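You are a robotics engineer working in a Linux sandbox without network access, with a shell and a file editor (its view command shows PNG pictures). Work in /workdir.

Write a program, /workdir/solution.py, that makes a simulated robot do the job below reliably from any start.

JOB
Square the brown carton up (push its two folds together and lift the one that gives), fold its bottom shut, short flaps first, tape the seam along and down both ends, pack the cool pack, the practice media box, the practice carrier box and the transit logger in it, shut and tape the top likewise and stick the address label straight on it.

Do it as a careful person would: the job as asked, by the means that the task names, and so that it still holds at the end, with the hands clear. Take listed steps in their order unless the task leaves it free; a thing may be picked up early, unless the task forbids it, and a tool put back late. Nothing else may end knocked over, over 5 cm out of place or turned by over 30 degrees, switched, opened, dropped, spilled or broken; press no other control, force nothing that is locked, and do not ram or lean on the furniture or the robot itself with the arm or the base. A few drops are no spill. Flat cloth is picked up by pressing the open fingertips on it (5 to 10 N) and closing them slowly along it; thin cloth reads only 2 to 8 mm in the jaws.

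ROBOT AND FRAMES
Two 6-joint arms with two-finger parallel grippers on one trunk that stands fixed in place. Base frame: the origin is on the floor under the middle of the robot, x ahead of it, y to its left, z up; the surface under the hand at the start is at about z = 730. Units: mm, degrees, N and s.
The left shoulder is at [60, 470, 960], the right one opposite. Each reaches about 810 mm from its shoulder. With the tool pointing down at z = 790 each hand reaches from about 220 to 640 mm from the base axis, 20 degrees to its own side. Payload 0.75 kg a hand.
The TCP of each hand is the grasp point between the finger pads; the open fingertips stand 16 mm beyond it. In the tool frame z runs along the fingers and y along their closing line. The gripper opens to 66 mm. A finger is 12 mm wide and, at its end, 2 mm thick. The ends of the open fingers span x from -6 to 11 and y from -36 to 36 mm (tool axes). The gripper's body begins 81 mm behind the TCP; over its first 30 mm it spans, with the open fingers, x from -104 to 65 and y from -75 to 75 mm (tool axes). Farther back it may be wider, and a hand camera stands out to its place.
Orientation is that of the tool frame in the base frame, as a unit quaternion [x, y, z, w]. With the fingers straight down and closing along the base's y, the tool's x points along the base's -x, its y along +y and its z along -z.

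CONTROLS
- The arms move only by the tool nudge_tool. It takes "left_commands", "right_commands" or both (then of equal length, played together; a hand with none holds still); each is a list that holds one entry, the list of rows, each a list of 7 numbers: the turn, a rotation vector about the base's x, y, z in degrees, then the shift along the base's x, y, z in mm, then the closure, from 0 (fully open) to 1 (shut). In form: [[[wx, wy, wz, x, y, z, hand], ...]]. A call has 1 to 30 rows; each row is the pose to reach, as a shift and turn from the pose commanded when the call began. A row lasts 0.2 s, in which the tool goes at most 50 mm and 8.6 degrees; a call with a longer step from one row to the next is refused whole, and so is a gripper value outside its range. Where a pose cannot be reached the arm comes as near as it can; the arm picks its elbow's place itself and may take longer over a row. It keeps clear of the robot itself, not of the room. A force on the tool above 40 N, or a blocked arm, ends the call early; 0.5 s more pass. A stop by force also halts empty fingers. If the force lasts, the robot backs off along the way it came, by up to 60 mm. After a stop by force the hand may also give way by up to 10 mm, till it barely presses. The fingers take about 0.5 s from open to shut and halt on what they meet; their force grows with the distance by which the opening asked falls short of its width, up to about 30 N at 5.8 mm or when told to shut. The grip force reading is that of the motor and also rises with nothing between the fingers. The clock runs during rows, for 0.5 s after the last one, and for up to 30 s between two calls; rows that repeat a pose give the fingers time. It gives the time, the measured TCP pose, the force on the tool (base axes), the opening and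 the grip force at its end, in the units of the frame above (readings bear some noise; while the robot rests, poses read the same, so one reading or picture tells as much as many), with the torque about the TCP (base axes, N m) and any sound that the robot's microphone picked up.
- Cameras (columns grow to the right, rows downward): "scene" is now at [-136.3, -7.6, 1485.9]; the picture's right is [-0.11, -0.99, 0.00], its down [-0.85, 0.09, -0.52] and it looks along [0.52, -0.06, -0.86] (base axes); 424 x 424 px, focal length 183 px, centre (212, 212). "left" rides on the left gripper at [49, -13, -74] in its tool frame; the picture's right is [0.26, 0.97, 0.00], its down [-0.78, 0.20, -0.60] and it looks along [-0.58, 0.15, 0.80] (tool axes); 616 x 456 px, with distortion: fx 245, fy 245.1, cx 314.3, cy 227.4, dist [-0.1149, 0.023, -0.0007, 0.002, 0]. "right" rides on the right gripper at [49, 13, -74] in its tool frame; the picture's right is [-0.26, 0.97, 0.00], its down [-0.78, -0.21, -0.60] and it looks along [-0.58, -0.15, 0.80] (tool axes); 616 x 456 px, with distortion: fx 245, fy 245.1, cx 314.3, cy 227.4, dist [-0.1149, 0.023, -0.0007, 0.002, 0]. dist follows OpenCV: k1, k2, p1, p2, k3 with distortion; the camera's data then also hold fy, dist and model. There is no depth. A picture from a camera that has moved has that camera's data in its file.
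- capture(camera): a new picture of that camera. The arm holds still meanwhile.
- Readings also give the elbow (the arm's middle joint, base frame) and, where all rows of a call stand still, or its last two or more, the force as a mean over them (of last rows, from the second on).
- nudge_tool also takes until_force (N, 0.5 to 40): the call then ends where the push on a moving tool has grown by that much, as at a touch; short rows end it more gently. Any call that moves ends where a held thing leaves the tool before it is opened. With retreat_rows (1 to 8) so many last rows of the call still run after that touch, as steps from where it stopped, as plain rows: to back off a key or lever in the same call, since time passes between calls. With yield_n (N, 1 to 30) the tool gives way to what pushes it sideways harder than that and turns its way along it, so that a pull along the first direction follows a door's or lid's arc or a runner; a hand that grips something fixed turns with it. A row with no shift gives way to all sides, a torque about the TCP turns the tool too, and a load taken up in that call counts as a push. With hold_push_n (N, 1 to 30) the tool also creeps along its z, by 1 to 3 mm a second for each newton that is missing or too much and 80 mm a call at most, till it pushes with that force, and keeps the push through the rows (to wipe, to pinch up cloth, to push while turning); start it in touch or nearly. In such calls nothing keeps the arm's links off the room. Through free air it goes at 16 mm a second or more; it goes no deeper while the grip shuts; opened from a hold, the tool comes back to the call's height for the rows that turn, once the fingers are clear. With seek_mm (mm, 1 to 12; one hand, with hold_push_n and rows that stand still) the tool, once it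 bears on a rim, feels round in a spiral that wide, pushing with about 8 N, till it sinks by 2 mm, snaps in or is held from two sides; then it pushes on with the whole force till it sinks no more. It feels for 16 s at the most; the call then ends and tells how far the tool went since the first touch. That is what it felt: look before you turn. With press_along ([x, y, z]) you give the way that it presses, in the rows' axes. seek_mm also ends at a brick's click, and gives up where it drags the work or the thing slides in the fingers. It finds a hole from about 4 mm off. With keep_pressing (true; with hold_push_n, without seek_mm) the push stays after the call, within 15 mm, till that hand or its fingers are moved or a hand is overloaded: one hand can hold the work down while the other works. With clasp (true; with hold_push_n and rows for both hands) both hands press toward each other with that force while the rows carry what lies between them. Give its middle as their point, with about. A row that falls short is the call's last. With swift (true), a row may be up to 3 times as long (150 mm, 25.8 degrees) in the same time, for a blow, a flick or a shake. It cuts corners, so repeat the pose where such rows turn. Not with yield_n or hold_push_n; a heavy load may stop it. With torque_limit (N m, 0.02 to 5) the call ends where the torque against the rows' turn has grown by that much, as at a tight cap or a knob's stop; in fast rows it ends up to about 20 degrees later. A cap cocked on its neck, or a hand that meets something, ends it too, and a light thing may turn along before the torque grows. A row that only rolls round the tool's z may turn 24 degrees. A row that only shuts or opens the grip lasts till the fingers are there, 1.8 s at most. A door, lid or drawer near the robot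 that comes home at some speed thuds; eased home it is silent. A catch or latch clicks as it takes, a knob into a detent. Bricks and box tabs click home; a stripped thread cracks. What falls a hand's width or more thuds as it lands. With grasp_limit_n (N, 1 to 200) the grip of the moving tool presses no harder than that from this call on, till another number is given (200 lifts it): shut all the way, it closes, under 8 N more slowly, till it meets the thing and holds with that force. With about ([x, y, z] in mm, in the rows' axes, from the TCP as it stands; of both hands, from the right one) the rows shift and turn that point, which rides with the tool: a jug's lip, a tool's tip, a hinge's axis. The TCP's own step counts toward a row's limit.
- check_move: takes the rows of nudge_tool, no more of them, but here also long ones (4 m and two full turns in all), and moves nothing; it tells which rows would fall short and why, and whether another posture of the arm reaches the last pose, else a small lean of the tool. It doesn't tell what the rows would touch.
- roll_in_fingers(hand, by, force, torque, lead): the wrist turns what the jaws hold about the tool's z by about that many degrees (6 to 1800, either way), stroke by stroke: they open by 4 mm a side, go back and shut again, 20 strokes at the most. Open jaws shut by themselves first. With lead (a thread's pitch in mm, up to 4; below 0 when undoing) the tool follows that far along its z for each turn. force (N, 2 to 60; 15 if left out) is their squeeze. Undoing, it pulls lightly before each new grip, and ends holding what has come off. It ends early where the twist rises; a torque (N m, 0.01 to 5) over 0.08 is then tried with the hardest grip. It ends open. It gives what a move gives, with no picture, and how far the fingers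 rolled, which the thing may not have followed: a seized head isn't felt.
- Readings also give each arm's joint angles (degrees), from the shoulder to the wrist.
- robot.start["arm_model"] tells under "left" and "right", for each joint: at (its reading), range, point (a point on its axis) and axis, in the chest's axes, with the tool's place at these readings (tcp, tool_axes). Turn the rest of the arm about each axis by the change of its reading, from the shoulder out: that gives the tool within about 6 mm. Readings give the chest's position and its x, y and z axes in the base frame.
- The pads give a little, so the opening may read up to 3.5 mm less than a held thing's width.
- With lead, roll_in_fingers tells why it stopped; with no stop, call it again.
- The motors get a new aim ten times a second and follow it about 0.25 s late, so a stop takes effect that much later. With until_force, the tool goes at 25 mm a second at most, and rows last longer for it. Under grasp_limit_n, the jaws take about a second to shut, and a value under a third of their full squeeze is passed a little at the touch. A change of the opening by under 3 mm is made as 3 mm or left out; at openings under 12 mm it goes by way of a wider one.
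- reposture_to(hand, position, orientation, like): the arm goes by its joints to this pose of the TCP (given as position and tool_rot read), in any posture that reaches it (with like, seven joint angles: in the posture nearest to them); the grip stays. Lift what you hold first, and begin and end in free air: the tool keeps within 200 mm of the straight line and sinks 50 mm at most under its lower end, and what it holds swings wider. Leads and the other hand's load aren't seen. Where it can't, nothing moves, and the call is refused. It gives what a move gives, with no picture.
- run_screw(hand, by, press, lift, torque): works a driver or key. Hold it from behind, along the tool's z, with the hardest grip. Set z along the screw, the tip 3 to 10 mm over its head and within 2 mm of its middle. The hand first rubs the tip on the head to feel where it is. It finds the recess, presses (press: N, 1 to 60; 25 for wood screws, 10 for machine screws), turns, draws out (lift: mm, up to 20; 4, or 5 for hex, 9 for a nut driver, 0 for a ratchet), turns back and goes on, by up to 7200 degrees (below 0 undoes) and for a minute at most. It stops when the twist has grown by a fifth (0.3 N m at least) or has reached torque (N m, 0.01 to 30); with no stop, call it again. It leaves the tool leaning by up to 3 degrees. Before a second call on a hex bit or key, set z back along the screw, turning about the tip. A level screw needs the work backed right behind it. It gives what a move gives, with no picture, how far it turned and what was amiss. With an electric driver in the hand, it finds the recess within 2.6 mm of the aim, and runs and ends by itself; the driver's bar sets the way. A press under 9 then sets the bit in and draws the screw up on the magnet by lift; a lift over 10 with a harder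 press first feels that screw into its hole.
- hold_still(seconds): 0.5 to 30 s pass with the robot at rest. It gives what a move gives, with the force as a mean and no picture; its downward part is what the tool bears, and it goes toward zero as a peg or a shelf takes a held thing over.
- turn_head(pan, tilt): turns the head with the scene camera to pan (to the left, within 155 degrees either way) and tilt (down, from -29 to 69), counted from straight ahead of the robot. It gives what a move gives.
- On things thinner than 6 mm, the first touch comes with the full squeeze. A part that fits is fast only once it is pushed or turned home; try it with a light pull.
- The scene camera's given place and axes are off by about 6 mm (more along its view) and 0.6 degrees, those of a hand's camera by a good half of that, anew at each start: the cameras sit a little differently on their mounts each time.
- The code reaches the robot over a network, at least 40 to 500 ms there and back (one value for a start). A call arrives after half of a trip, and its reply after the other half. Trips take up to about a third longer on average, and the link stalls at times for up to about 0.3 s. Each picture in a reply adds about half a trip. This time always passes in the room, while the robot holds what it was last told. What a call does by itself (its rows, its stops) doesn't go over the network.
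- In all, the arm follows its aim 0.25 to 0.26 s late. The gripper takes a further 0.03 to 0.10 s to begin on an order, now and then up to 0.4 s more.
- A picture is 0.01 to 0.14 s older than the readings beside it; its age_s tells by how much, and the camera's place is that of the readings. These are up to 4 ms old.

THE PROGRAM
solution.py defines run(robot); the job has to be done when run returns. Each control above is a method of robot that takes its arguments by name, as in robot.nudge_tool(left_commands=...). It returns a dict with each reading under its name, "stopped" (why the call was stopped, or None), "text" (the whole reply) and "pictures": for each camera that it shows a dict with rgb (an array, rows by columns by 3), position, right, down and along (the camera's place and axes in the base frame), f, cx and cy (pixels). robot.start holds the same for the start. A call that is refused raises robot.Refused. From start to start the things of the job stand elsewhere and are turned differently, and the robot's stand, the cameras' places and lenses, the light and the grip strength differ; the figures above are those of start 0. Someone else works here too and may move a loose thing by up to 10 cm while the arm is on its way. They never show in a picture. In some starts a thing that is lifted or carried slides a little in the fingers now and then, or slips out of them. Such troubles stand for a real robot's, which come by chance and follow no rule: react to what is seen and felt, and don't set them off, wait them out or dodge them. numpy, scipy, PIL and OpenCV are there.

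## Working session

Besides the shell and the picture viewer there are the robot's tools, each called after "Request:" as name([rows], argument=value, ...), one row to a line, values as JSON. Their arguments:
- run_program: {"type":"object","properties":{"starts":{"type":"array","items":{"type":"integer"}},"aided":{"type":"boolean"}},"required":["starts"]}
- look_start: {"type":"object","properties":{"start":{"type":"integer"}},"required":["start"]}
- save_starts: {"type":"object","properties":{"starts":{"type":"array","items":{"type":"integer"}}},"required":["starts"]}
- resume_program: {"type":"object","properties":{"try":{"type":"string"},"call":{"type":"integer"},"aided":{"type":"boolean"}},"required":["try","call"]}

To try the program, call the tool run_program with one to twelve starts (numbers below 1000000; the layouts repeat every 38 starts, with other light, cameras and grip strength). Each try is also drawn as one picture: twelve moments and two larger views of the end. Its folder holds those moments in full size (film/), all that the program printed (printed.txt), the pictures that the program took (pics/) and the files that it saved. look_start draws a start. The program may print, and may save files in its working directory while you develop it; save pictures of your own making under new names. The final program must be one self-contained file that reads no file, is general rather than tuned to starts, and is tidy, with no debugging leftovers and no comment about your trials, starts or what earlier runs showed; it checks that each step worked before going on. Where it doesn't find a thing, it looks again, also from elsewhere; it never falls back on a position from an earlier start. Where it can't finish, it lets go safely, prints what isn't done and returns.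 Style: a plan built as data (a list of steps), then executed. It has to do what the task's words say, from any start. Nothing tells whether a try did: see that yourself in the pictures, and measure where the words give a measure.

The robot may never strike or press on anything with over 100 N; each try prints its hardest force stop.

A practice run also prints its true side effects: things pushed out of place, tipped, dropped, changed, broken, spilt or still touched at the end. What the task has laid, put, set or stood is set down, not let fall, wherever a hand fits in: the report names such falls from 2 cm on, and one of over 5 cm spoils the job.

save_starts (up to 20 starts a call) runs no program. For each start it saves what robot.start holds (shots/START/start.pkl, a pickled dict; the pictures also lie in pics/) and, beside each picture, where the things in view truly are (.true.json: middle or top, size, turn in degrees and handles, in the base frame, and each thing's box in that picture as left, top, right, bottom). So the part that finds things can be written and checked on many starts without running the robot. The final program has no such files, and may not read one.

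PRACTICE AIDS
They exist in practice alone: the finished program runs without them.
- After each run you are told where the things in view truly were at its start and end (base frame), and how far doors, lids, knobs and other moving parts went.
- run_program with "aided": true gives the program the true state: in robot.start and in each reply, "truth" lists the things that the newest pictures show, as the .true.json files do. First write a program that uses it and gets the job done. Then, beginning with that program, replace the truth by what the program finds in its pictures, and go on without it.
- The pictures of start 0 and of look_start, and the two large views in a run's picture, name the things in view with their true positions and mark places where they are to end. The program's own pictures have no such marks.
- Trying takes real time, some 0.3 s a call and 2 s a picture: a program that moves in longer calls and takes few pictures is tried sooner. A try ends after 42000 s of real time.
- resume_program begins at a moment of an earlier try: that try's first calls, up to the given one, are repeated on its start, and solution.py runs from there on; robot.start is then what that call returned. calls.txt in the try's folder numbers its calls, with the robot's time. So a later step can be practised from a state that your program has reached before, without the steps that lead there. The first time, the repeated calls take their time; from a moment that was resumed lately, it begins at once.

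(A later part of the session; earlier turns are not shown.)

```bash
cd /workdir; cat runs/062_start3/printed.txt | head -80; ls runs/062_start3; wc -l dev/*.py
```

```text
start O=[392.  -17.2 808.5] yaw=-6.3 u=[56.9 -6.3  0.1] roll=0 th=85.7  
clasp O=[399.7 -17.5 808.8] yaw=-5.5 u=[57.  -5.4  0. ] roll=-0 th=90.1  [404.1  94.8 828.6] [ 379.3 -132.4  826.9] [-6. 13.  7.] [ -5. -12.   6.] 
lift O=[401.4 -18.2 826.4] yaw=-5.6 u=[57.  -5.6 -0.4] roll=-0 th=89.8  [406.5  94.3 845. ] [ 380.8 -132.7  845.9] [ 6.  6. -8.] [ 5. -7. -7.] 
45 O=[ 367.7 -106.5  891.7] yaw=8.2 u=[ 40.8   3.4 -40.1] roll=-4 th=84.9  [361.4   4.8 904.6] [ 389.2 -220.8  919.8] [-4. 10. -1.] [  2. -10.   1.] 
turned O=[ 361.  -106.2  887. ] yaw=14.5 u=[  0.5   2.  -57.3] roll=2 th=84.8  [356.    5.1 898.6] [ 407.9 -219.9  895.4] [-6. 10.  2.] [ 6. -8. -5.] 
low O=[ 362.5 -106.2  857. ] yaw=13.8 u=[ -0.    0.4 -57.3] roll=0 th=85.6  [359.3   6.4 865.5] [ 408.  -219.3  866.3] [-8. 15.  7.] [  0. -11.  11.] 
down O=[ 365.  -107.   856.3] yaw=13.5 u=[  0.    0.  -57.3] roll=-0 th=85.4 bt=1 [363.1   5.3 863.5] [ 408.3 -220.7  854.8] [-8. 19. 16.] [ -1. -10.   9.] 
free O=[ 361.5 -104.   856.3] yaw=13.7 u=[  0.    0.  -57.3] roll=0 th=85.5  [348.3 110.9 971.5] [ 420.8 -319.9  966.7] [ 6. -4. -3.] [ 1.  1. -5.] 
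start O=[ 361.5 -104.   856.3] yaw=13.7 u=[  0.    0.  -57.3] roll=0 th=85.5  
90 O=[ 357.3 -102.5  856.3] yaw=15.7 u=[ -0.   -0.  -57.3] roll=0 th=88.2 lb=83 rb=88 [348.  -38.2 909.3] [ 377.6 -171.5  907. ] [-1.  4.  3.] [-4. -5.  5.] 
105 O=[ 355.5 -100.5  856.2] yaw=16.4 u=[  0.   -0.  -57.3] roll=-0 th=88.0 lb=99 rb=99 [344.7 -35.3 897.5] [ 376.2 -169.4  898.6] [-1.  4.  4.] [-1. -0.  6.] 
end O=[ 354.5 -100.2  856.3] yaw=17.0 u=[  0.    0.  -57.3] roll=0 th=87.4 lb=51 rb=51 
start O=[ 354.5 -100.2  856.3] yaw=17.0 u=[  0.    0.  -57.3] roll=0 th=87.4 lb=51 rb=51 
down O=[ 354.5 -100.4  856.3] yaw=17.0 u=[  0.    0.  -57.3] roll=0 th=87.4 lb=109 rb=110 
     [-106   99  -13] [-41  82 -12] [ 88 -87 -14] [ 20 -86 -11] [ 1. -0. 13.] [ 1.  1. 14.]
20 O=[ 354.5 -100.   856.2] yaw=16.9 u=[  0.   -0.  -57.3] roll=-0 th=87.4 bb=14 lb=109 rb=97 
     [-106   98  -13] [-40  81 -12] [ 77 -75  31] [ 19 -85  -4] [ 2. -3. 11.] [ 2. -0. 21.]
40 O=[ 355.5 -100.   856.2] yaw=16.9 u=[  0.    0.  -57.3] roll=0 th=87.4 bb=29 lb=109 rb=96 
     [-106   99  -13] [-41  82 -12] [ 61 -62  43] [ 17 -84  -4] [ 4. -4. 12.] [-0. -0. 22.]
57 O=[356.5 -99.2 856.3] yaw=17.0 u=[  0.    0.  -57.3] roll=0 th=87.4 bb=44 lb=109 rb=96 
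     [-106   99  -13] [-40  81 -12] [ 42 -53  49] [ 17 -85  -6] [ 3. -2. 11.] [ 1.  0. 21.]
over O=[357.  -99.5 856.2] yaw=17.3 u=[  0.   -0.  -57.3] roll=-0 th=87.4 bb=45 lb=86 rb=96 bt=1 
     [-101   34   59] [-35  17  59] [ 40 -52  49] [ 16 -85  -6] [ 5. -8.  1.] [-2.  2. 20.]
45 O=[367.3 -96.7 856.2] yaw=12.3 u=[  0.1  -0.  -57.3] roll=-0 th=92.4 bb=49 fb=43 lb=88 rb=96 bt=2 
     [-35  30  45] [32 21 45] [ 33 -49  49] [ 14 -84  -6] [-12.   7.  -1.] [ 1.  3. 17.]
52 O=[367.  -96.8 856.3] yaw=12.4 u=[ -0.   -0.  -57.3] roll=-0 th=92.4 bb=50 fb=62 lb=88 rb=97 
     [-22  34  28] [45 26 29] [ 33 -49  48] [ 14 -84  -7] [ 4. -6. 14.] [ 0.  2. 19.]
out O=[ 371.6 -143.   875.7] yaw=14.3 u=[  3.4 -11.3 -56.1] roll=-12 th=92.3 bb=50 fb=67 lb=88 rb=89 
     [-17  80  28] [50 68 29] [  46 -113  157] [  29 -148  102] [-2.  1. 11.] [ 1.  0. -5.]
flat O=[ 389.3 -134.7  877. ] yaw=17.6 u=[  3.3 -12.7 -55.8] roll=-13 th=89.5 bb=90 fb=87 lb=89 rb=89 bt=11 
     [-14  80   7] [52 63  8] [  20 -118  158] [   1 -152  102] [-6.  4. 18.] [ 1.  1. -4.]
start O=[ 389.3 -134.6  877. ] yaw=17.6 u=[  3.4 -12.7 -55.8] roll=-13 th=89.5 bb=90 fb=87 lb=89 rb=89 bt=11 
STOP stopped in row 4 (right hand): the force on the tool passed its limit at 52 N (the reading
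STOP stopped in row 3 (right hand): the force on the tool passed its limit at 52 N (the reading
grip roller [ 602.8 -421.8  805.3] slip [  3.3 -15.2 -36.9] f [2. 0. 6.] m [-0.01, 0.04, -0.06] gap 3.8 stopped in row 3 (right hand): the force on the tool passed  []
lift roller [ 581.  -421.2  826.8] slip [ 28.3 -18.3 -70.2] f [ 1. -0. -6.] m [0.09, -0.13, -0.04] gap 0.0  []
LIMIT right -2.365055543424319 [  26.7   -9.7  145.1 -166.7   42.1   -6.3]
TEXT ['right hand out of reach, approached as far as the arm can: row 6 (row 6: joint 6 at its end (1 is at the shoulder); short by 13.0 mm and 1.0 degrees)']
TEXT ['right hand out of reach, approached as far as the arm can: row 1 (row 1: joint 6 at its end (1 is at the shoulder); short by 36.0 mm and 2.0 degrees)']
TEXT ['right hand out of reach, approached as far as the arm can: row 1 (row 1: joint 6 at its end (1 is at the shoulder); short by 33.0 mm and 2.0 degrees)']
TEXT ['right hand out of reach, approached as far as the arm can: row 1 (row 1: joint 6 at its end (1 is at the shoulder); short by 31.0 mm and 3.0 degrees)']
pre roller [  -6.5 -159.7  -26.2] hd 4 f [0. 2. 3.] 0.0 None 
TEXT ['right hand out of reach, approached as far as the arm can: row 7 (row 7: joint 6 at its end (1 is at the shoulder); short by 5.0 mm and 1.0 degrees)']
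press4 roller [  -9.2 -145.   -29. ] hd 5 f [ 1. -1.  0.] 0.0 None 
press7 roller [ -11.  -133.3  -28.1] hd 6 f [ 1. -1.  2.] 0.0 None 
press10 roller [ -12.7 -122.6  -27. ] hd 7 f [ 2. -0.  2.] 0.0 None 
up roller [ -13.7 -120.1   23.6] hd 8 f [ 2.  1. -4.] 0.0 None 
TEXT ['right hand out of reach, approached as far as the arm can: row 14 (row 14: joint 6 at its end (1 is at the shoulder); short by 6.0 mm and 0.0 degrees)']
TEXT ['right hand out of reach, approached as far as the arm can: row 1 (row 1: joint 6 at its end (1 is at the shoulder); short by 21.0 mm and 2.0 degrees)']
TEXT ['right hand out of reach, approached as far as the arm can: row 1 (row 1: joint 6 at its end (1 is at the shoulder); short by 22.0 mm and 2.0 degrees)']
TEXT ['right hand out of reach, approached as far as the arm can: row 1 (row 1: joint 6 at its end (1 is at the shoulder); short by 20.0 mm and 2.0 degrees)']
over roller [  -5.3 -153.2   45. ] hd 4 f [4. 1. 2.] 0.0 None 
down roller [ -12.2 -153.1   21.2] hd 3 f [-0. -1.  3.] 0.0 None 
TEXT ['right hand out of reach, approached as far as the arm can: row 2 (row 2: joint 6 at its end (1 is at the shoulder); short by 7.0 mm and 1.0 degrees)']
half roller [ -12.8 -151.2   20. ] hd 3 f [-1. -2.  2.] 0.0 None 
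   O=[ 384.  -141.8  874.1] yaw=17.2 u=[  2.9 -10.4 -56.3] roll=-11 th=89.2 bb=74 fb=82 lb=89 rb=89 
lift O=[ 359.5 -136.7  856.3] yaw=-5.3 u=[ -0.1   0.  -57.3] roll=0 th=89.2 bb=51 fb=50 lb=87 rb=87 
[ 59.8  88.2 -23.9]
hold O=[ 358.7 -140.5  856.3] yaw=-5.6 u=[ -0.    0.  -57.3] roll=-0 th=89.2 bb=51 fb=50 lb=87 rb=87 [419.6 -32.5 884.6] [ 462.6 -313.9 1108. ] [-5.  5.  1.] [-1.  0.  0.] 
TEXT ['right hand out of reach, approached as far as the arm can: row 2 (row 2: joint 6 at its end (1 is at the shoulder); short by 7.0 mm and 1.0 degrees)']
TEXT ['right hand out of reach, approached as far as the arm can: row 2 (row 2: joint 6 at its end (1 is at the shoulder); short by 7.0 mm and 1.0 degrees)']
end roller [ -15.3 -148.2   18. ] hd 2 f [-2. -2. -0.] 0.0 None 
   O=[ 358.7 -140.5  856.3] yaw=-5.6 u=[ -0.    0.  -57.3] roll=-0 th=89.2 bb=51 fb=50 lb=87 rb=87 
TEXT ['right hand out of reach, approached as far as the arm can: row 2 (row 2: joint 6 at its end (1 is at the shoulder); short by 5.0 mm and 1.0 degrees)']
LIMIT right -8.0 [ 93.7  77.6  11.2  84.4 -80.4  -4.4]
round roller [  2.1 133.5  -2.7] hd -49 f [-4. -8.  0.] 0.0 [548.8 111.7  12.1] 
   O=[ 358.7 -140.4  856.2] yaw=-5.6 u=[ -0.1   0.1 -57.3] roll=0 th=89.2 bb=51 fb=50 lb=87 rb=87 
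wall4 roller [  5.  110.4 -13.1] hd -52 f [ 4. 11. -3.] 0.0 [531.2  87.3   1.3] 
wall7 roller [ 10.5 100.  -11.7] hd -52 f [ 5.  9. -2.] 0.0 [525.4  76.1  -1.3] 
wall10 roller [14.8 87.7 -9.8] hd -53 f [ 2.  6. -3.] 0.0 [519.7  58.3  -5.6] 
low roller [ 13.1  87.7 -52.2] hd -52 f [1. 1. 2.] 0.0 [490.8 100.9  -8.7] 
   O=[ 358.7 -140.4  856.2] yaw=-5.6 u=[ -0.1   0.1 -57.3] roll=0 th=89.2 bb=51 fb=50 lb=87 rb=87 
-41 roller [ 12.8  82.  -62.7] hd -46 f [ 5. 10. -4.] 0.0 [462.6 139.1  -8.9] 
-34 roller [ 13.8  81.4 -63.8] hd -39 f [ 5. 10. -3.] 0.0 [435.6 178.   -7.4] 
-27 roller [ 14.2  83.6 -63.4] hd -32 f [ 4.  7. -3.] 0.0 [407.7 213.6  -8.9] 
LIMIT right -4.00252486874183 [ 12.3 -23.9 132.5 158.6  15.6  25.3]
TEXT ['right hand out of reach, approached as far as the arm can: row 2 (row 2: joint 6 at its end (1 is at the shoulder); short by 12.0 mm and 1.0 degrees)']
away roller [  -6.9 -178.6   55.9] hd 1 f [5. 3. 0.] 0.0  
   O=[ 358.7 -140.4  856.2] yaw=-5.6 u=[ -0.1   0.1 -57.3] roll=0 th=89.2 bb=51 fb=50 lb=87 rb=87 
GLIDE None [ 21.3 -23.4 130.5  -4.5 -12.8 172.3] [ 10.7 -13.5 122.9  83.2  39.5  12.8]
calls.txt
film
film.png
pics
printed.txt
solution.py
   30 dev/ba.py
   25 dev/ba2.py
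   32 dev/ba3.py
   33 dev/cam.py
   43 dev/col.py
   11 dev/crop.py
    9 dev/e1.py
   26 dev/e10.py
   12 dev/e2.py
   24 dev/e3.py
   28 dev/e4.py
   14 dev/e5.py
   27 dev/e6.py
   26 dev/e7.py
   22 dev/e8.py
   31 dev/e9.py
   22 dev/fake.py
    9 dev/kin.py
   32 dev/lay.py
  187 dev/lib.py
  101 dev/lib0.py
   13 dev/mont.py
   16 dev/plot.py
    2 dev/r.py
   35 dev/s1.py
   55 dev/s2.py
   49 dev/s3.py
   23 dev/servo.py
   10 dev/t.py
   33 dev/t2.py
  980 total
```

```bash
cd /workdir; cat dev/lib.py
```

```text
import numpy as np, cv2, pickle, time
from scipy.spatial.transform import Rotation as Rot
np.set_printoptions(precision=1, suppress=True, linewidth=200)
HANDS=('left','right')
SH={'left':np.array([60.,470,960]),'right':np.array([60.,-470,960])}
L1,L2,L3=305.9,300.,199.7
OFF=11.25
LIM=np.array([[-175,175],[-104,70],[2,178],[-175,175],[-105,126],[-175,175.]])
def V(*a): return np.array(a,float)
X,Y,Z=np.eye(3)
def norm(v): return float(np.linalg.norm(v))
def unit(v): v=np.asarray(v,float); return v/np.linalg.norm(v)
def rot(axis,a): return Rot.from_rotvec(unit(axis)*np.radians(a)).as_matrix()
def cs(a): return np.cos(np.radians(a)),np.sin(np.radians(a))
def Rx(a): c,s=cs(a); return np.array([[1,0,0],[0,c,-s],[0,s,c]])
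def Ry(a): c,s=cs(a); return np.array([[c,0,s],[0,1,0],[-s,0,c]])
def Rz(a): c,s=cs(a); return np.array([[c,-s,0],[s,c,0],[0,0,1]])
def rv(R): return np.degrees(Rot.from_matrix(R).as_rotvec())
def vr(v): return Rot.from_rotvec(np.radians(v)).as_matrix()
def frame(z,y=None,x=None):
    z=unit(z)
    if y is not None:
        x=unit(np.cross(y,z)); y=np.cross(z,x)
    else:
        y=unit(np.cross(z,x)); x=np.cross(y,z)
    return np.column_stack([x,y,z])
DOWN=frame((0,0,-1),(0,1,0))
def fk(h,q):
    sg=-1 if h=='left' else 1
    R1=Rz(sg*q[0]); R3=R1@Ry(q[1]+q[2]); R=R3@Rz(sg*q[3])@Ry(q[4])@Rz(sg*q[5])
    return SH[h]+(R1@Ry(q[1]+OFF))[:,2]*L1+R3[:,2]*L2+R[:,2]*L3,R
def ik(h,p,R,near=None):
    sg=-1 if h=='left' else 1
    w=p-R[:,2]*L3-SH[h]
    yaw=np.degrees(np.arctan2(w[1],w[0])); r=np.hypot(w[0],w[1]); d=np.linalg.norm(w)
    el=np.degrees(np.arccos(np.clip((d*d-L1*L1-L2*L2)/(2*L1*L2),-1,1)))
    a=np.degrees(np.arctan2(r,w[2]))-np.degrees(np.arctan2(L2*np.sin(np.radians(el)),L1+L2*np.cos(np.radians(el))))
    M=(Rz(yaw)@Ry(a+el)).T@R
    out=[]
    for s in (1,-1):
        b=s*np.degrees(np.arccos(np.clip(M[2,2],-1,1)))
        c=np.degrees(np.arctan2(s*M[1,2],s*M[0,2])); e=np.degrees(np.arctan2(s*M[2,1],-s*M[2,0]))
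        out.append(np.array([sg*yaw,a-OFF,el+OFF,sg*c,b,sg*e]))
    return out[0] if near is None else min(out,key=lambda q:abs(q-near).sum())
def margin(q): return min((q-LIM[:,0]).min(),(LIM[:,1]-q).min(),q[2]-OFF-8)
OFFS={'left':V(.07,-.1,-.09,1.68,-2.09,-1),'right':V(-1.7,-.21,.28,2.61,.99,-.12)}
def split(R0,R1):
    ax=np.cross(R0[:,2],R1[:,2]); sw=ax/(norm(ax)+1e-12)*np.degrees(np.arctan2(norm(ax),R0[:,2]@R1[:,2]))
    M=(vr(sw)@R0).T@R1; return sw,np.degrees(np.arctan2(M[1,0],M[0,0]))
class Bot:
    def __init__(s,robot):
        s.r=robot; s.log=[]; s.off=dict(OFFS); s.take(robot.start)
        s.cp={h:s.p[h].copy() for h in HANDS}; s.cR={h:s.R[h].copy() for h in HANDS}
        s.g={h:(0. if s.gap[h]>64 else 1. if s.gf[h]>5 else 1-s.gap[h]/66) for h in HANDS}
    def shift(s,h,p,R,sg):
        q=ik(h,p,R,s.q[h]); p0,R0=fk(h,q); p1,R1=fk(h,q+sg*s.off[h])
        return p+p1-p0,R1@R0.T@R
    def take(s,o):
        s.o=o; s.q={h:np.delete(V(*o[h+'_joint angles']),2) for h in HANDS}; s.p={}; s.R={}; s.raw={}
        for h in HANDS:
            s.raw[h]=V(*o[h+'_position']),Rot.from_quat(o[h+'_tool_rot']).as_matrix()
            s.p[h],s.R[h]=s.shift(h,*s.raw[h],1)
        s.f={h:V(*o[h+'_ft_force']) for h in HANDS}
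        s.gap={h:o[h+'_finger_gap'] for h in HANDS}
        s.gf={h:o[h+'_grip_force'] for h in HANDS}
        for k,v in o.items():
            if 'sound' in k or 'heard' in k: print('SOUND',v)
    def show(s,tag='',hands=HANDS):
        for h in ([hands] if isinstance(hands,str) else hands):
            print(f"{tag} t={s.o['clock']:.0f} {h[0]} p={s.p[h]} e={s.p[h]-s.cp[h]} er={rv(s.R[h]@s.cR[h].T)} f={s.f[h]} gap={s.gap[h]} q={s.q[h].round().astype(int)}",(s.o.get('stopped') or '')[:90])
    def go(s,v=40,w=7,hold=0,**kw):
        """left/right: list of (p,R,g) waypoints of equal length."""
        W={h:kw.pop(h) for h in HANDS if h in kw}
        W={h:(x if isinstance(x,list) else [x]) for h,x in W.items()}
        cur={h:(s.cp[h],s.cR[h],s.g[h]) for h in W}
        rows={h:[] for h in W}; qq=dict(s.q)
        for i in range(len(next(iter(W.values())))):
            tg={h:tuple(c if a is None else a for a,c in zip(tuple(W[h][i])+(None,)*(3-len(W[h][i])),cur[h])) for h in W}
            tw={}
            for h in W:
                sw,t=split(cur[h][1],tg[h][1]); best=None
                for t2 in ([t] if abs(t)<25 and norm(sw)<40 else (t,t-360*np.sign(t))):
                    q=qq[h]; m=99
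                    for k in np.linspace(0,1,13)[1:]:
                        q1=ik(h,cur[h][0]+(tg[h][0]-cur[h][0])*k,vr(sw*k)@cur[h][1]@Rz(t2*k),q); m=min(m,margin(q1),70-abs(q1-q).max()); q=q1
                    if best is None or m>best[0]+3 and best[0]<3: best=m,t2,q
                tw[h]=sw,best[1]; qq[h]=best[2]
            n=max(int(np.ceil(max(norm(tg[h][0]-cur[h][0])/v,np.hypot(norm(tw[h][0]),tw[h][1])/w,1e-3))) for h in W)
            for h in W:
                for k in range(1,n+1):
                    rows[h].append((cur[h][0]+(tg[h][0]-cur[h][0])*k/n,vr(tw[h][0]*k/n)@cur[h][1]@Rz(tw[h][1]*k/n),tg[h][2]))
            cur=tg
        for h in W:
            rows[h]+=[rows[h][-1]]*hold
            m=min(margin(ik(h,p,R,s.q[h])) for p,R,g in rows[h])
            if m<1: print('LIMIT',h,m,ik(h,*rows[h][-1][:2],s.q[h]))
        N=len(next(iter(rows.values())))
        for i in range(0,N,30):
            cmd={}
            for h in W:
                p0,R0=s.shift(h,s.cp[h],s.cR[h],-1); cmd[h+'_commands']=[[]]
                for p,R,g in rows[h][i:i+30]:
                    p,R=s.shift(h,p,R,-1); cmd[h+'_commands'][0].append([*map(float,rv(R@R0.T)),*map(float,p-p0),float(g)])
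            s.take(s.r.nudge_tool(**cmd,**kw))
            for h in W: s.cp[h],s.cR[h],s.g[h]=rows[h][i:i+30][-1]
            if not s.o['stopped']:
                for h in W: s.log.append((h,ik(h,*s.shift(h,s.cp[h],s.cR[h],-1),s.q[h]),s.q[h],s.f[h],V(*s.o[h+'_moment']),ik(h,*s.raw[h],s.q[h])))
            if 'short' in s.o['text']: print('TEXT',[l for l in s.o['text'].splitlines() if 'short' in l])
            if s.o['stopped']:
                'changed by as much' in s.o['stopped'] or print('STOP',s.o['stopped'][:90])
                for h in W: s.cp[h],s.cR[h]=s.p[h].copy(),s.R[h].copy()
                return s.o['stopped']
    def settle(s,hands=HANDS,tol=1.5,n=3,axes=None):
        hands=[hands] if isinstance(hands,str) else hands
        for i in range(n):
            W={}
            for h in hands:
                e=s.cp[h]-s.p[h]; r=rv(s.cR[h]@s.R[h].T)
                if axes is not None: e=e*axes
                if norm(e)>tol or norm(r)>tol*.6: W[h]=(s.cp[h]+e*.9,vr(r*.9)@s.cR[h])
            if not W: break
            keep=dict(s.cp),dict(s.cR); s.go(**W); s.cp,s.cR=keep
    def glide(s,h,p,R,like,v=20,w=5,g=None):
        q0=ik(h,s.cp[h],s.cR[h],s.q[h]); q1=ik(h,p,R,like); P=[fk(h,q0+(q1-q0)*k) for k in np.linspace(0,1,201)]
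        d=np.cumsum([0]+[max(norm(a[0]-c[0])/v,norm(rv(a[1]@c[1].T))/w,abs(q1-q0).max()/200/9) for a,c in zip(P,P[1:])])
        ks=np.interp(np.linspace(0,d[-1],int(d[-1])+2),d,np.linspace(0,1,201))[1:]; g=s.g[h] if g is None else g; qc=q0
        for i in range(0,len(ks),30):
            p0,R0=fk(h,qc-s.off[h]); rows=[]
            for k in ks[i:i+30]:
                qc=q0+(q1-q0)*k; a,B=fk(h,qc-s.off[h]); rows.append([*map(float,rv(B@R0.T)),*map(float,a-p0),float(g)])
            s.take(s.r.nudge_tool(**{h+'_commands':[rows]}))
            if s.o['stopped'] or 'short' in s.o['text']: print('GLIDE',s.o['stopped'],s.q[h],qc); s.cp[h],s.cR[h]=s.p[h],s.R[h]; return 'stop'
        s.cp[h],s.cR[h],s.g[h]=p,R,g
    def jump(s,h,p,R,like=None):
        q=ik(h,p,R,like)-s.off[h]; pp,RR=fk(h,q)
        s.take(s.r.reposture_to(hand=h,position=list(pp),orientation=list(Rot.from_matrix(RR).as_quat()),like=list(np.insert(q,2,0))))
        s.cp[h],s.cR[h]=p,R
    def cap(s,cam='scene'):
        o=s.r.capture(camera=cam); s.truth={t['name']:t for t in o.get('truth',[])}
        return o['pictures'][cam]
    def box(s,tag='',cam='scene'):
        s.cap(cam); T=s.truth; c=T.get('brown carton')
        print(tag,'BOX',c and (c['centre'],c['yaw'],c['tilt']),' '.join(''.join(w[0] for w in n.split()[2:])+'=%d'%t['now'] for n,t in sorted(T.items(),key=lambda a:a[0].split()[::-1]) if 'now' in t and (t['now']>1 or t['now']<-1)))
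CAMP={'left':V(49,-13,-74),'right':V(49,13,-74)}
CAMA={'left':V(-.58,.15,.80),'right':V(-.58,-.15,.80)}
CAMR={'left':V(.26,.97,0),'right':V(-.26,.97,0)}
def aim(h,eye,target,right):
    Rc=frame(V(*target)-V(*eye),x=right); Rt=frame(CAMA[h],x=CAMR[h]); R=Rc@Rt.T
    return V(*eye)-R@CAMP[h],R
def tip(p,R,g=None): return (V(*p)-R[:,2]*16,R,g)
def jac(h,q):
    p,R=fk(h,q); J=[]
    for d in np.eye(6)*.01:
        a,B=fk(h,q+d); J.append(np.r_[(a-p)/1000,np.radians(rv(B@R.T))]/np.radians(.01))
    return np.array(J).T
KP=V(70,170,190,65,90,30)
def give(h,p,R,F,near=None):
    q=ik(h,p,R,near); return fk(h,q+np.degrees(jac(h,q)[:3].T@F/KP))
def push(h,p,R,F=(0,0,0),g=None): return (*give(h,V(*p)-R[:,2]*16,R,V(*F)),g)
def tz(b,h): return b.p[h]+b.R[h][:,2]*16
def ang(b,tag='',full=False):
    b.cap(); T=b.truth; c=T.get('brown carton',{})
    a=[180-T[k]['now'] if 'back' in k else T[k]['now'] for k in ('brown carton back wall','brown carton left wall','brown carton right wall') if k in T]
    fl=' '.join(''.join(w[0] for w in n.split()[2:4])+'=%d'%t['now'] for n,t in sorted(T.items(),key=lambda a:a[0].split()[::-1]) if 'flap' in n and abs(t['now'])>1.5)
    print(tag,a and round(a[0],1),fl,*[c.get(k,'') for k in ('centre','yaw','tilt')],*([tz(b,'left'),tz(b,'right'),b.f['left'].round(),b.f['right'].round()] if full else []),(b.o['stopped'] or '')[:40])
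    return a[0] if a else None
def where(b):
    b.cap(); t=b.truth['brown carton inside']; Q=Rz(t['yaw']+90); return V(*t['top'][:2],0)+Q@V(45,0,0),Q
def touch(b,h,d=25): b.go(**{h:(b.cp[h]-Z*d,)},until_force=5,v=3); return tz(b,h)[2]
def pose(b,cams=('scene',)):
    T={}
    for c in cams: b.cap(c); T.update(b.truth)
    th=[180-t['now'] if 'back' in n else t['now'] for n,t in T.items() if n.endswith('wall')]; th=th[0] if th else 90
    c_,s=cs(th); M={'front':V(0,75*c_,-75*s-1.75),'back':V(0,-75*c_,75*s+1.75),'left':V(0,110+1.75*s,1.75*c_),'right':V(0,-110-1.75*s,-1.75*c_)}
    A=[];B=[]
    for n,t in T.items():
        w=n.split()
        if n=='brown carton': A.append(M['front']); B.append(t['centre'])
        elif w[-1]=='wall': A.append(M[w[2]]); B.append(t['centre'])
        elif w[-1]=='flap': A.append(M[w[2]]+X*(1 if w[3]=='top' else -1)*(50.75 if w[2] in('front','back') else 47)); B.append(t['pivot'])
    A=np.array(A);B=np.array(B,float); R=Rot.align_vectors(B-B.mean(0),A-A.mean(0))[0].as_matrix()
    O=B.mean(0)-R@A.mean(0); yaw=np.degrees(np.arctan2(-R[0,1],R[1,1]))
    fl=' '.join(''.join(w[0] for w in n.split()[2:4])+'=%d'%t['now'] for n,t in sorted(T.items(),key=lambda a:a[0].split()[::-1]) if 'flap' in n and abs(t['now'])>1.5)
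    b.desc=f"O={O} yaw={yaw:.1f} u={R[:,0]*57.3} roll={R[2,1]*57.3:.0f} th={th:.1f} {fl}"
    return O,Rz(yaw),th
def rep(b,tag,full=False):
    r=pose(b); print(tag,b.desc,*([tz(b,'left'),tz(b,'right'),b.f['left'].round(),b.f['right'].round()] if full else []),(b.o['stopped'] or '')[:40]); return r
```

```bash
cd /workdir; cat dev/s1.py dev/s2.py dev/s3.py; cat dev/r.py
```

```text
def buckle(b,tl=18,F=19,first=True):
    c,Q=where(b); W=lambda y,z,x=0:c+Q@V(x,y,z); L=lambda h:Q.T@(tz(b,h)-c)
    RL0=Q@Rx(-5)@Rz(90)@DOWN; RL=Q@Rx(-tl)@Rz(90)@DOWN; RR=lambda t=0:Q@Rx(t)@Rz(-90)@DOWN
    if first:
        b.go(left=[(V(350,250,950),DOWN),tip(W(124,850),RL0),tip(W(124,750),RL0)],right=[(V(350,-300,950),DOWN),tip(W(-279,850),RR()),tip(W(-279,760),RR())]); b.settle()
        b.go(left=[tip(W(124,740),RL0),tip(W(160,740),RL0)],v=10)
    for k in range(4):
        b.go(left=tip(W(124,740),RL),right=tip(W(-279,740),RR())); b.settle()
        b.go(left=push('left',W(124,728),RL,Q@V(0,0,-10)),right=push('right',W(-279,728),RR(),Q@V(0,0,-7)),v=4); yl=L('left')[1]; z=L('right')[2]
        b.go(left=push('left',W(yl,728),RL,Q@V(0,-5,-12)),right=push('right',W(yl-387,728),RR(),Q@V(0,9,-7)),v=5)
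        yr=L('right')[1]; print(z,L('left'),L('right'))
        b.go(left=push('left',W(yl,730),RL,Q@V(0,-F*.6,-13)),right=push('right',W(yr,729),RR(),Q@V(0,F,-6)),v=5); yr=L('right')[1]; print(L('right'))
        for lift in (25,45,70):
            b.go(right=push('right',W(yr+lift**2/500,730+lift),RR(),Q@V(0,F,2)),v=3 if lift<50 else 4); th=ang(b,f"{lift} {L('left')} {L('right')}")
        if th>10: return th,W,Q,yl,yr,RL,RR
        b.go(right=[tip(W(yr,735),RR()),tip(W(yr-15,740),RR())],v=8); b.go(left=tip(W(yl+5,740),RL)); c,Q=where(b)
    raise SystemExit
def square(b):
    th,W,Q,yl,yr,RL,RR=buckle(b)
    RL=Q@Rx(-28)@Rz(90)@DOWN
    def C(th): c_,s=cs(th); return W(yr+150*(1-c_),730+150*s-th*.1)
    b.go(left=push('left',W(yl,730),RL,Q@V(0,-1,-6)),right=push('right',C(38),RR(),Q@V(0,2,0)),v=8)
    b.go(right=[tip(C(a),RR()) for a in (45,55,65,75,84)],v=12); b.settle('right'); ang(b,84,1)
    P=C(84)-Q@X*34; Rv=lambda psi,t=20:Q@Rz(psi-90)@Rx(t)@DOWN
    fin=lambda p,R,F=(0,0,0):push('right',p+R[:,1]*34,R,Q@V(*F))
    b.go(right=[fin(P,Rv(0,22))]+[fin(P+Q@Y*12*(1-cs(a)[0]),Rv(a,22)) for a in (22,45,67,90)],w=5); b.settle('right'); ang(b,'yaw',1)
    P=P+Q@Y*12
    b.go(right=fin(P-Z*10,Rv(90),(0,0,-6)),v=3); ang(b,'press',1); b.cap('right')
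    b.go(left=[tip(tz(b,'left')+Q@V(0,12,8),RL),tip(tz(b,'left')+Q@V(0,70,70),RL),tip(tz(b,'left')+Q@V(0,180,200),RL)],v=20); th=ang(b,'free',1)
    P=tz(b,'right')-b.R['right'][:,1]*34
    A=lambda a:P+Q@V(0,150*(cs(th)[0]-cs(a)[0]),150*(cs(a)[1]-cs(th)[1]))
    top=135
    b.go(right=[fin(A(a),Rv(90),(0,1,-6*np.clip((top-a)/30,0,1))) for a in np.linspace(th,top,8)],v=8); ang(b,top,1)
    b.go(right=[fin(A(top-10)+Z*8,Rv(90)),fin(A(95)+Z*25-Q@Y*15,Rv(90)),fin(A(90)+Z*40-Q@Y*80,Rv(90))],v=12); th=ang(b,'rel',1)
    if abs(th-90)>15: raise SystemExit
def clasp(O,Qb,half,F,hs,d=(0,0,0)):
    out={}
    for (h,sg),(roll,t,side) in zip((('left',1),('right',-1)),hs):
        R=Qb@Ry(roll)@Rx(-sg*(90-t))@Rz(-sg*side*90)@DOWN
        edge=max((R[:,0]*x for x in (-5,5)),key=lambda e:-sg*e@Qb[:,1])*min(1,abs(t)/10)
        out[h]=push(h,O+Qb@(V(0,sg*half,0)+V(*d))-edge,R,Qb@V(0,-sg*F,0),0)
    return out
def path(ps): return {h:[p[h] for p in ps] for h in HANDS}
HOME=V(362,-108,730); PSI=9; HQ=Rz(PSI)
def stand(b):
    O,Q,th=rep(b,'start'); t=16; F=8
    c=lambda O,Q,half=113.5,F=F,k=0:clasp(O,Q,half,F,((-45,t,-1),(45,t*(1-2*k),1)),(0,0,20))
    b.go(**path([c(O+Z*100,Q,180,0),c(O,Q,145,0)])); b.settle()
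    b.go(**c(O,Q),v=6); rep(b,'clasp',1)
    A=HOME+Z*175
    b.go(**c(O+Z*30,Q),v=10); rep(b,'lift',1)
    b.go(**path([c(A,Rz(PSI*a/90)@Ry(a),k=a/90) for a in range(0,46,15)]),v=15,w=5); rep(b,'45',1)
    b.go(**path([c(A,Rz(PSI*a/90)@Ry(a),k=a/90) for a in range(45,91,15)]),v=15,w=5); O,Q,th=rep(b,'turned',1)
    if O[2]<870: raise SystemExit
    b.go(**c(HOME+Z*135,HQ@Ry(90),k=1),v=10); rep(b,'low',1)
    b.go(**c(HOME+Z*123,HQ@Ry(90),k=1),v=4); rep(b,'down',1)
    b.go(**path([c(HOME+Z*123,HQ@Ry(90),150,0,1),c(HOME+Z*250,HQ@Ry(90),220,0,1)]),v=15); O,Q,th=rep(b,'free',1)
    if abs(th-90)>15 or abs(O[2]-855)>8: raise SystemExit
def shorts(b,H):
    O,Q,th=rep(b,'start'); O=V(*O[:2],H)
    def at(a,out=0,up=0):
        K=(0,30,60,90,120); r=np.interp(a,K,(55,55,52,42,36))+up; t=np.interp(a,K,(78,55,30,22,18))
        c,s=cs(a); n=out+3+5*abs(cs(90-a-t)[1])
        return {h:tip(O+Q@V(0,sg*(110-r*s+n*c),r*c+n*s),Q@Rx(-sg*t)@Rz(sg*90)@DOWN,0) for h,sg in (('left',1),('right',-1))}
    b.go(**path([at(0,70,20),at(0,20)])); b.settle()
    b.go(**path([at(x) for x in np.linspace(0,90,10)]),v=8,w=4); b.settle(n=1); rep(b,90,1)
    b.go(**at(108),v=4); rep(b,105,1)
    b.go(**path([at(90),at(60),at(45,20),at(40,50,80)]),v=15); rep(b,'end')
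AZ=14
def longs(b,H):
    O,Q,th=rep(b,'start'); O=V(*O[:2],H+3.75)
    def L(x,y,z,lean=22,F=0,Fx=0): return push('left',O+Q@V(x+34,y,z),Q@Rz(-AZ)@Rx(-lean)@Rz(90)@DOWN,Q@V(Fx,0,-F),0)
    def Rr(psi,x=25,y=-86,z=-8,F=0,tau=22,Fx=0):
        R0=Q@Ry(-tau)@Rx(52)@Rz(-90)@DOWN; T=rot(R0[:,2],-psi)
        return push('right',O+Q@V(x,y,z)+T@Q@Ry(-tau)@X*34,T@R0,Q@V(Fx,0,-F),0)
    def chk(tag):
        O,Q,th=rep(b,tag); O[2]=H+3.75; print('    ',*[(Q.T@(tz(b,h)+b.R[h][:,1]*s*34-O)).round().astype(int) for h in HANDS for s in (1,-1)],b.f['left'].round(),b.f['right'].round())
        if b.o['stopped'] and 'left the tool' not in b.o['stopped']: raise SystemExit
    b.go(left=[L(-108,120,110,55),L(-108,84,55,55)],right=[Rr(0,38,-120,110,tau=0),Rr(0,30,-84,50,tau=0)]); b.settle()
    b.go(left=L(-108,84,22,55),right=Rr(0,z=16,tau=0),v=8); b.settle(n=2,axes=V(1,1,0))
    b.go(left=L(-108,84,-8,55,F=12),right=Rr(0,F=13,tau=0),v=8); chk('down')
    for psi in (20,40,57):
        b.go(right=Rr(psi,F=13,Fx=-psi/25),w=4); chk(psi)
    b.go(left=[L(-104,80,62,40),L(-100,25,62)],v=15); b.settle('left'); chk('over')
    arc=lambda a,r:(-77+r*cs(a)[1]-3*cs(a)[0],25,r*cs(a)[0]+3*cs(a)[1])
    b.go(left=[L(*arc(a,62),Fx=5) for a in (0,15,30,45)],v=6); b.settle('left',n=1); chk(45)
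    b.go(left=L(-34,25,28,F=5),v=4); chk(52)
    p,R,g=Rr(57,z=5)
    b.go(right=[(p,R),(p+Q@V(0,-110,100),R)],v=12); chk('out')
    p=tz(b,'left'); b.go(left=push('left',V(*p[:2],O[2]+1.5),b.cR['left'],(0,0,-8),0),v=5); chk('flat')
GRIP=V(46,0,0); ROLLER=V(230,-33,0); HOLD=Ry(-4)@DOWN
def gunG(s,tau,al):
    c,n=cs(al); x=s*c+tau*n; y=s*n-tau*c; return np.column_stack([x,y,np.cross(x,y)])
def gunpose(P,G,F=(0,0,0)):
    p,R=P+G@(GRIP-ROLLER),G@HOLD; q=ik('right',p,R); J=jac('right',q); F=V(*F)
    return (*fk('right',q+np.degrees(J.T@np.r_[F,np.cross(P-p,F)/1000]/KP)),1)
def roller(b): G=b.R['right']@HOLD.T; return b.p['right']+G@(ROLLER-GRIP)
def gunrep(b,tag,cam=None):
    b.cap(cam or 'scene'); t=b.truth.get('blue tape gun',{}); G=b.R['right']@HOLD.T
    print(tag,'roller',roller(b),'slip',t and G.T@(V(*t['centre'])-b.p['right'])+GRIP-V(93,17.5,0),'f',b.f['right'].round(),'m',b.o['right_moment'],'gap',b.gap['right'],(b.o['stopped'] or '')[:60],[(n,t) for n,t in b.truth.items() if 'tape' in n and 'gun' not in n])
def pickgun(b):
    b.cap(); t=b.truth.get('blue tape gun',dict(yaw=10,handles=[(355,-424,759)])); G=Rz(t['yaw']); o=V(*t['handles'][0]); p=o+G@GRIP; R=G@HOLD
    b.go(right=[(p+Z*150,R,.2),(p-R[:,2]*45,R,.2)]); b.settle('right')
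    b.go(right=(p,R,.2),v=12); b.settle('right'); b.go(right=(p,R,1),hold=3); gunrep(b,'grip')
    b.go(right=(p+Z*80,R,1),v=5); gunrep(b,'lift'); b.go(right=(p+Z*200,R,1),v=10)
    return p,R
def taper(b,O,Q):
    def at(y,z,hd,F=(0,0),x=0):
        G=frame(-Q@X,x=Q@V(0,*cs(hd)[::-1])*V(1,1,-1))
        return gunpose(O+Q@V(x,y,z),G,Q@V(0,*F))
    def chk(tag,more=False):
        G=b.R['right']@HOLD.T; t=None
        if more: b.cap('right'); t=b.truth.get('blue tape gun')
        x=Q.T@G[:,0]
        print(tag,'roller',Q.T@(roller(b)-O),'hd %.0f'%np.degrees(np.arctan2(x[1],-x[2])),'f',(Q.T@b.f['right']).round(),b.gap['right'],t and G.T@(V(*t['centre'])-b.p['right'])+GRIP-V(93,17.5,0) if more else '',(b.o['stopped'] or '')[:50])
    return at,chk
def tape(b,H):
    O,Q,th=rep(b,'start'); O[2]=H+5.5; at,chk=taper(b,O,Q)
    b.go(right=(V(350,-350,1000),DOWN)); home=pickgun(b)
    b.glide('right',*at(-190,40,5)[:2],V(34,-1,136,-160,42,-6),v=12,w=3)
    b.go(right=at(-142,-52,3),v=12,w=3); b.settle('right'); chk('pre',1)
    for F in (4,7,10): b.go(right=at(-124,-52,3,(F,0)),v=3); chk(f'press{F}',1)
    b.go(right=at(-124,0,3,(10,3)),v=4); chk('up',1); w=(Q.T@(roller(b)-O))[1]
    b.go(right=[at(-130,10,3),at(-130,28,3),at(-112,28,3)],v=5); b.settle('right'); chk('over',1)
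    b.go(right=at(-112,12,3,(0,-5)),v=3); chk('down',1)
    b.go(right=at(-25,12,-5,(1,-5)),v=5); chk('half',1); rep(b,'  ')
    p,R=b.cp['left'],b.cR['left']; b.go(left=(p+Z*45,),v=6); rep(b,'lift')
    d=Q@V(cs(36)[0]*cs(62)[1],cs(36)[1]*cs(62)[1],cs(62)[0]); R=frame(-d,x=Z); L=lambda z,F=0:push('left',O+Q@V(60,80,z),R,(0,0,-F),1)
    b.go(left=L(35),v=15); b.settle('left'); b.go(left=L(0,14),v=5); print(Q.T@(tz(b,'left')-O)); rep(b,'hold',1)
    b.go(right=[at(60,12,-15,(1,-5)),at(112,12,-30,(1,-4))],v=5,w=2); chk('end',1); rep(b,'  ')
    b.go(right=[at(135,14,-40),at(135,-4,-49)],v=4,w=2); b.settle('right'); chk('round',1); rep(b,'  ')
    for F in (4,7,10): b.go(right=at(124,-4,-49,(-F,0)),v=3); chk(f'wall{F}',1)
    b.go(right=at(124,-55,-49,(-10,-1)),v=4); chk('low',1); rep(b,'  ')
    for hd in (-41,-34,-27): b.go(right=at(124+max(0,(hd+37)*.4),-55,hd,(-10,0)),v=3,w=2); chk(hd,1)
    b.go(right=[at(150,-50,-30),at(150,50,-25),at(0,70,-10),at(-190,60,5)],v=10,w=3); chk('away'); rep(b,'  ')
    b.go(left=L(50),v=8)
    p,R=home; b.glide('right',p+Z*200,R,V(9,-2,112,0,66,-1),v=12,w=3)
    b.go(right=(p+Z*25,R),v=12); b.settle('right'); b.go(right=(p-Z*3,R),v=3); gunrep(b,'down'); b.go(right=(p-Z*3,R,.2),hold=2); b.go(right=(p+Z*120,R,.2),v=15); gunrep(b,'free'); print(b.truth.get('blue tape gun'))
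    b.go(left=[(b.cp['left']+V(-50,150,60),None,0),aim('left',O+Q@V(0,260,120),O+Q@V(0,110,-20),(-1,0,0))]); b.go(right=aim('right',O+Q@V(0,-230,140),O+Q@V(0,-110,-20),(1,0,0))); b.cap('left'); b.cap('right'); b.cap()
def run(robot):
    b=Bot(robot); stand(b); shorts(b,903); longs(b,903); tape(b,903)
```

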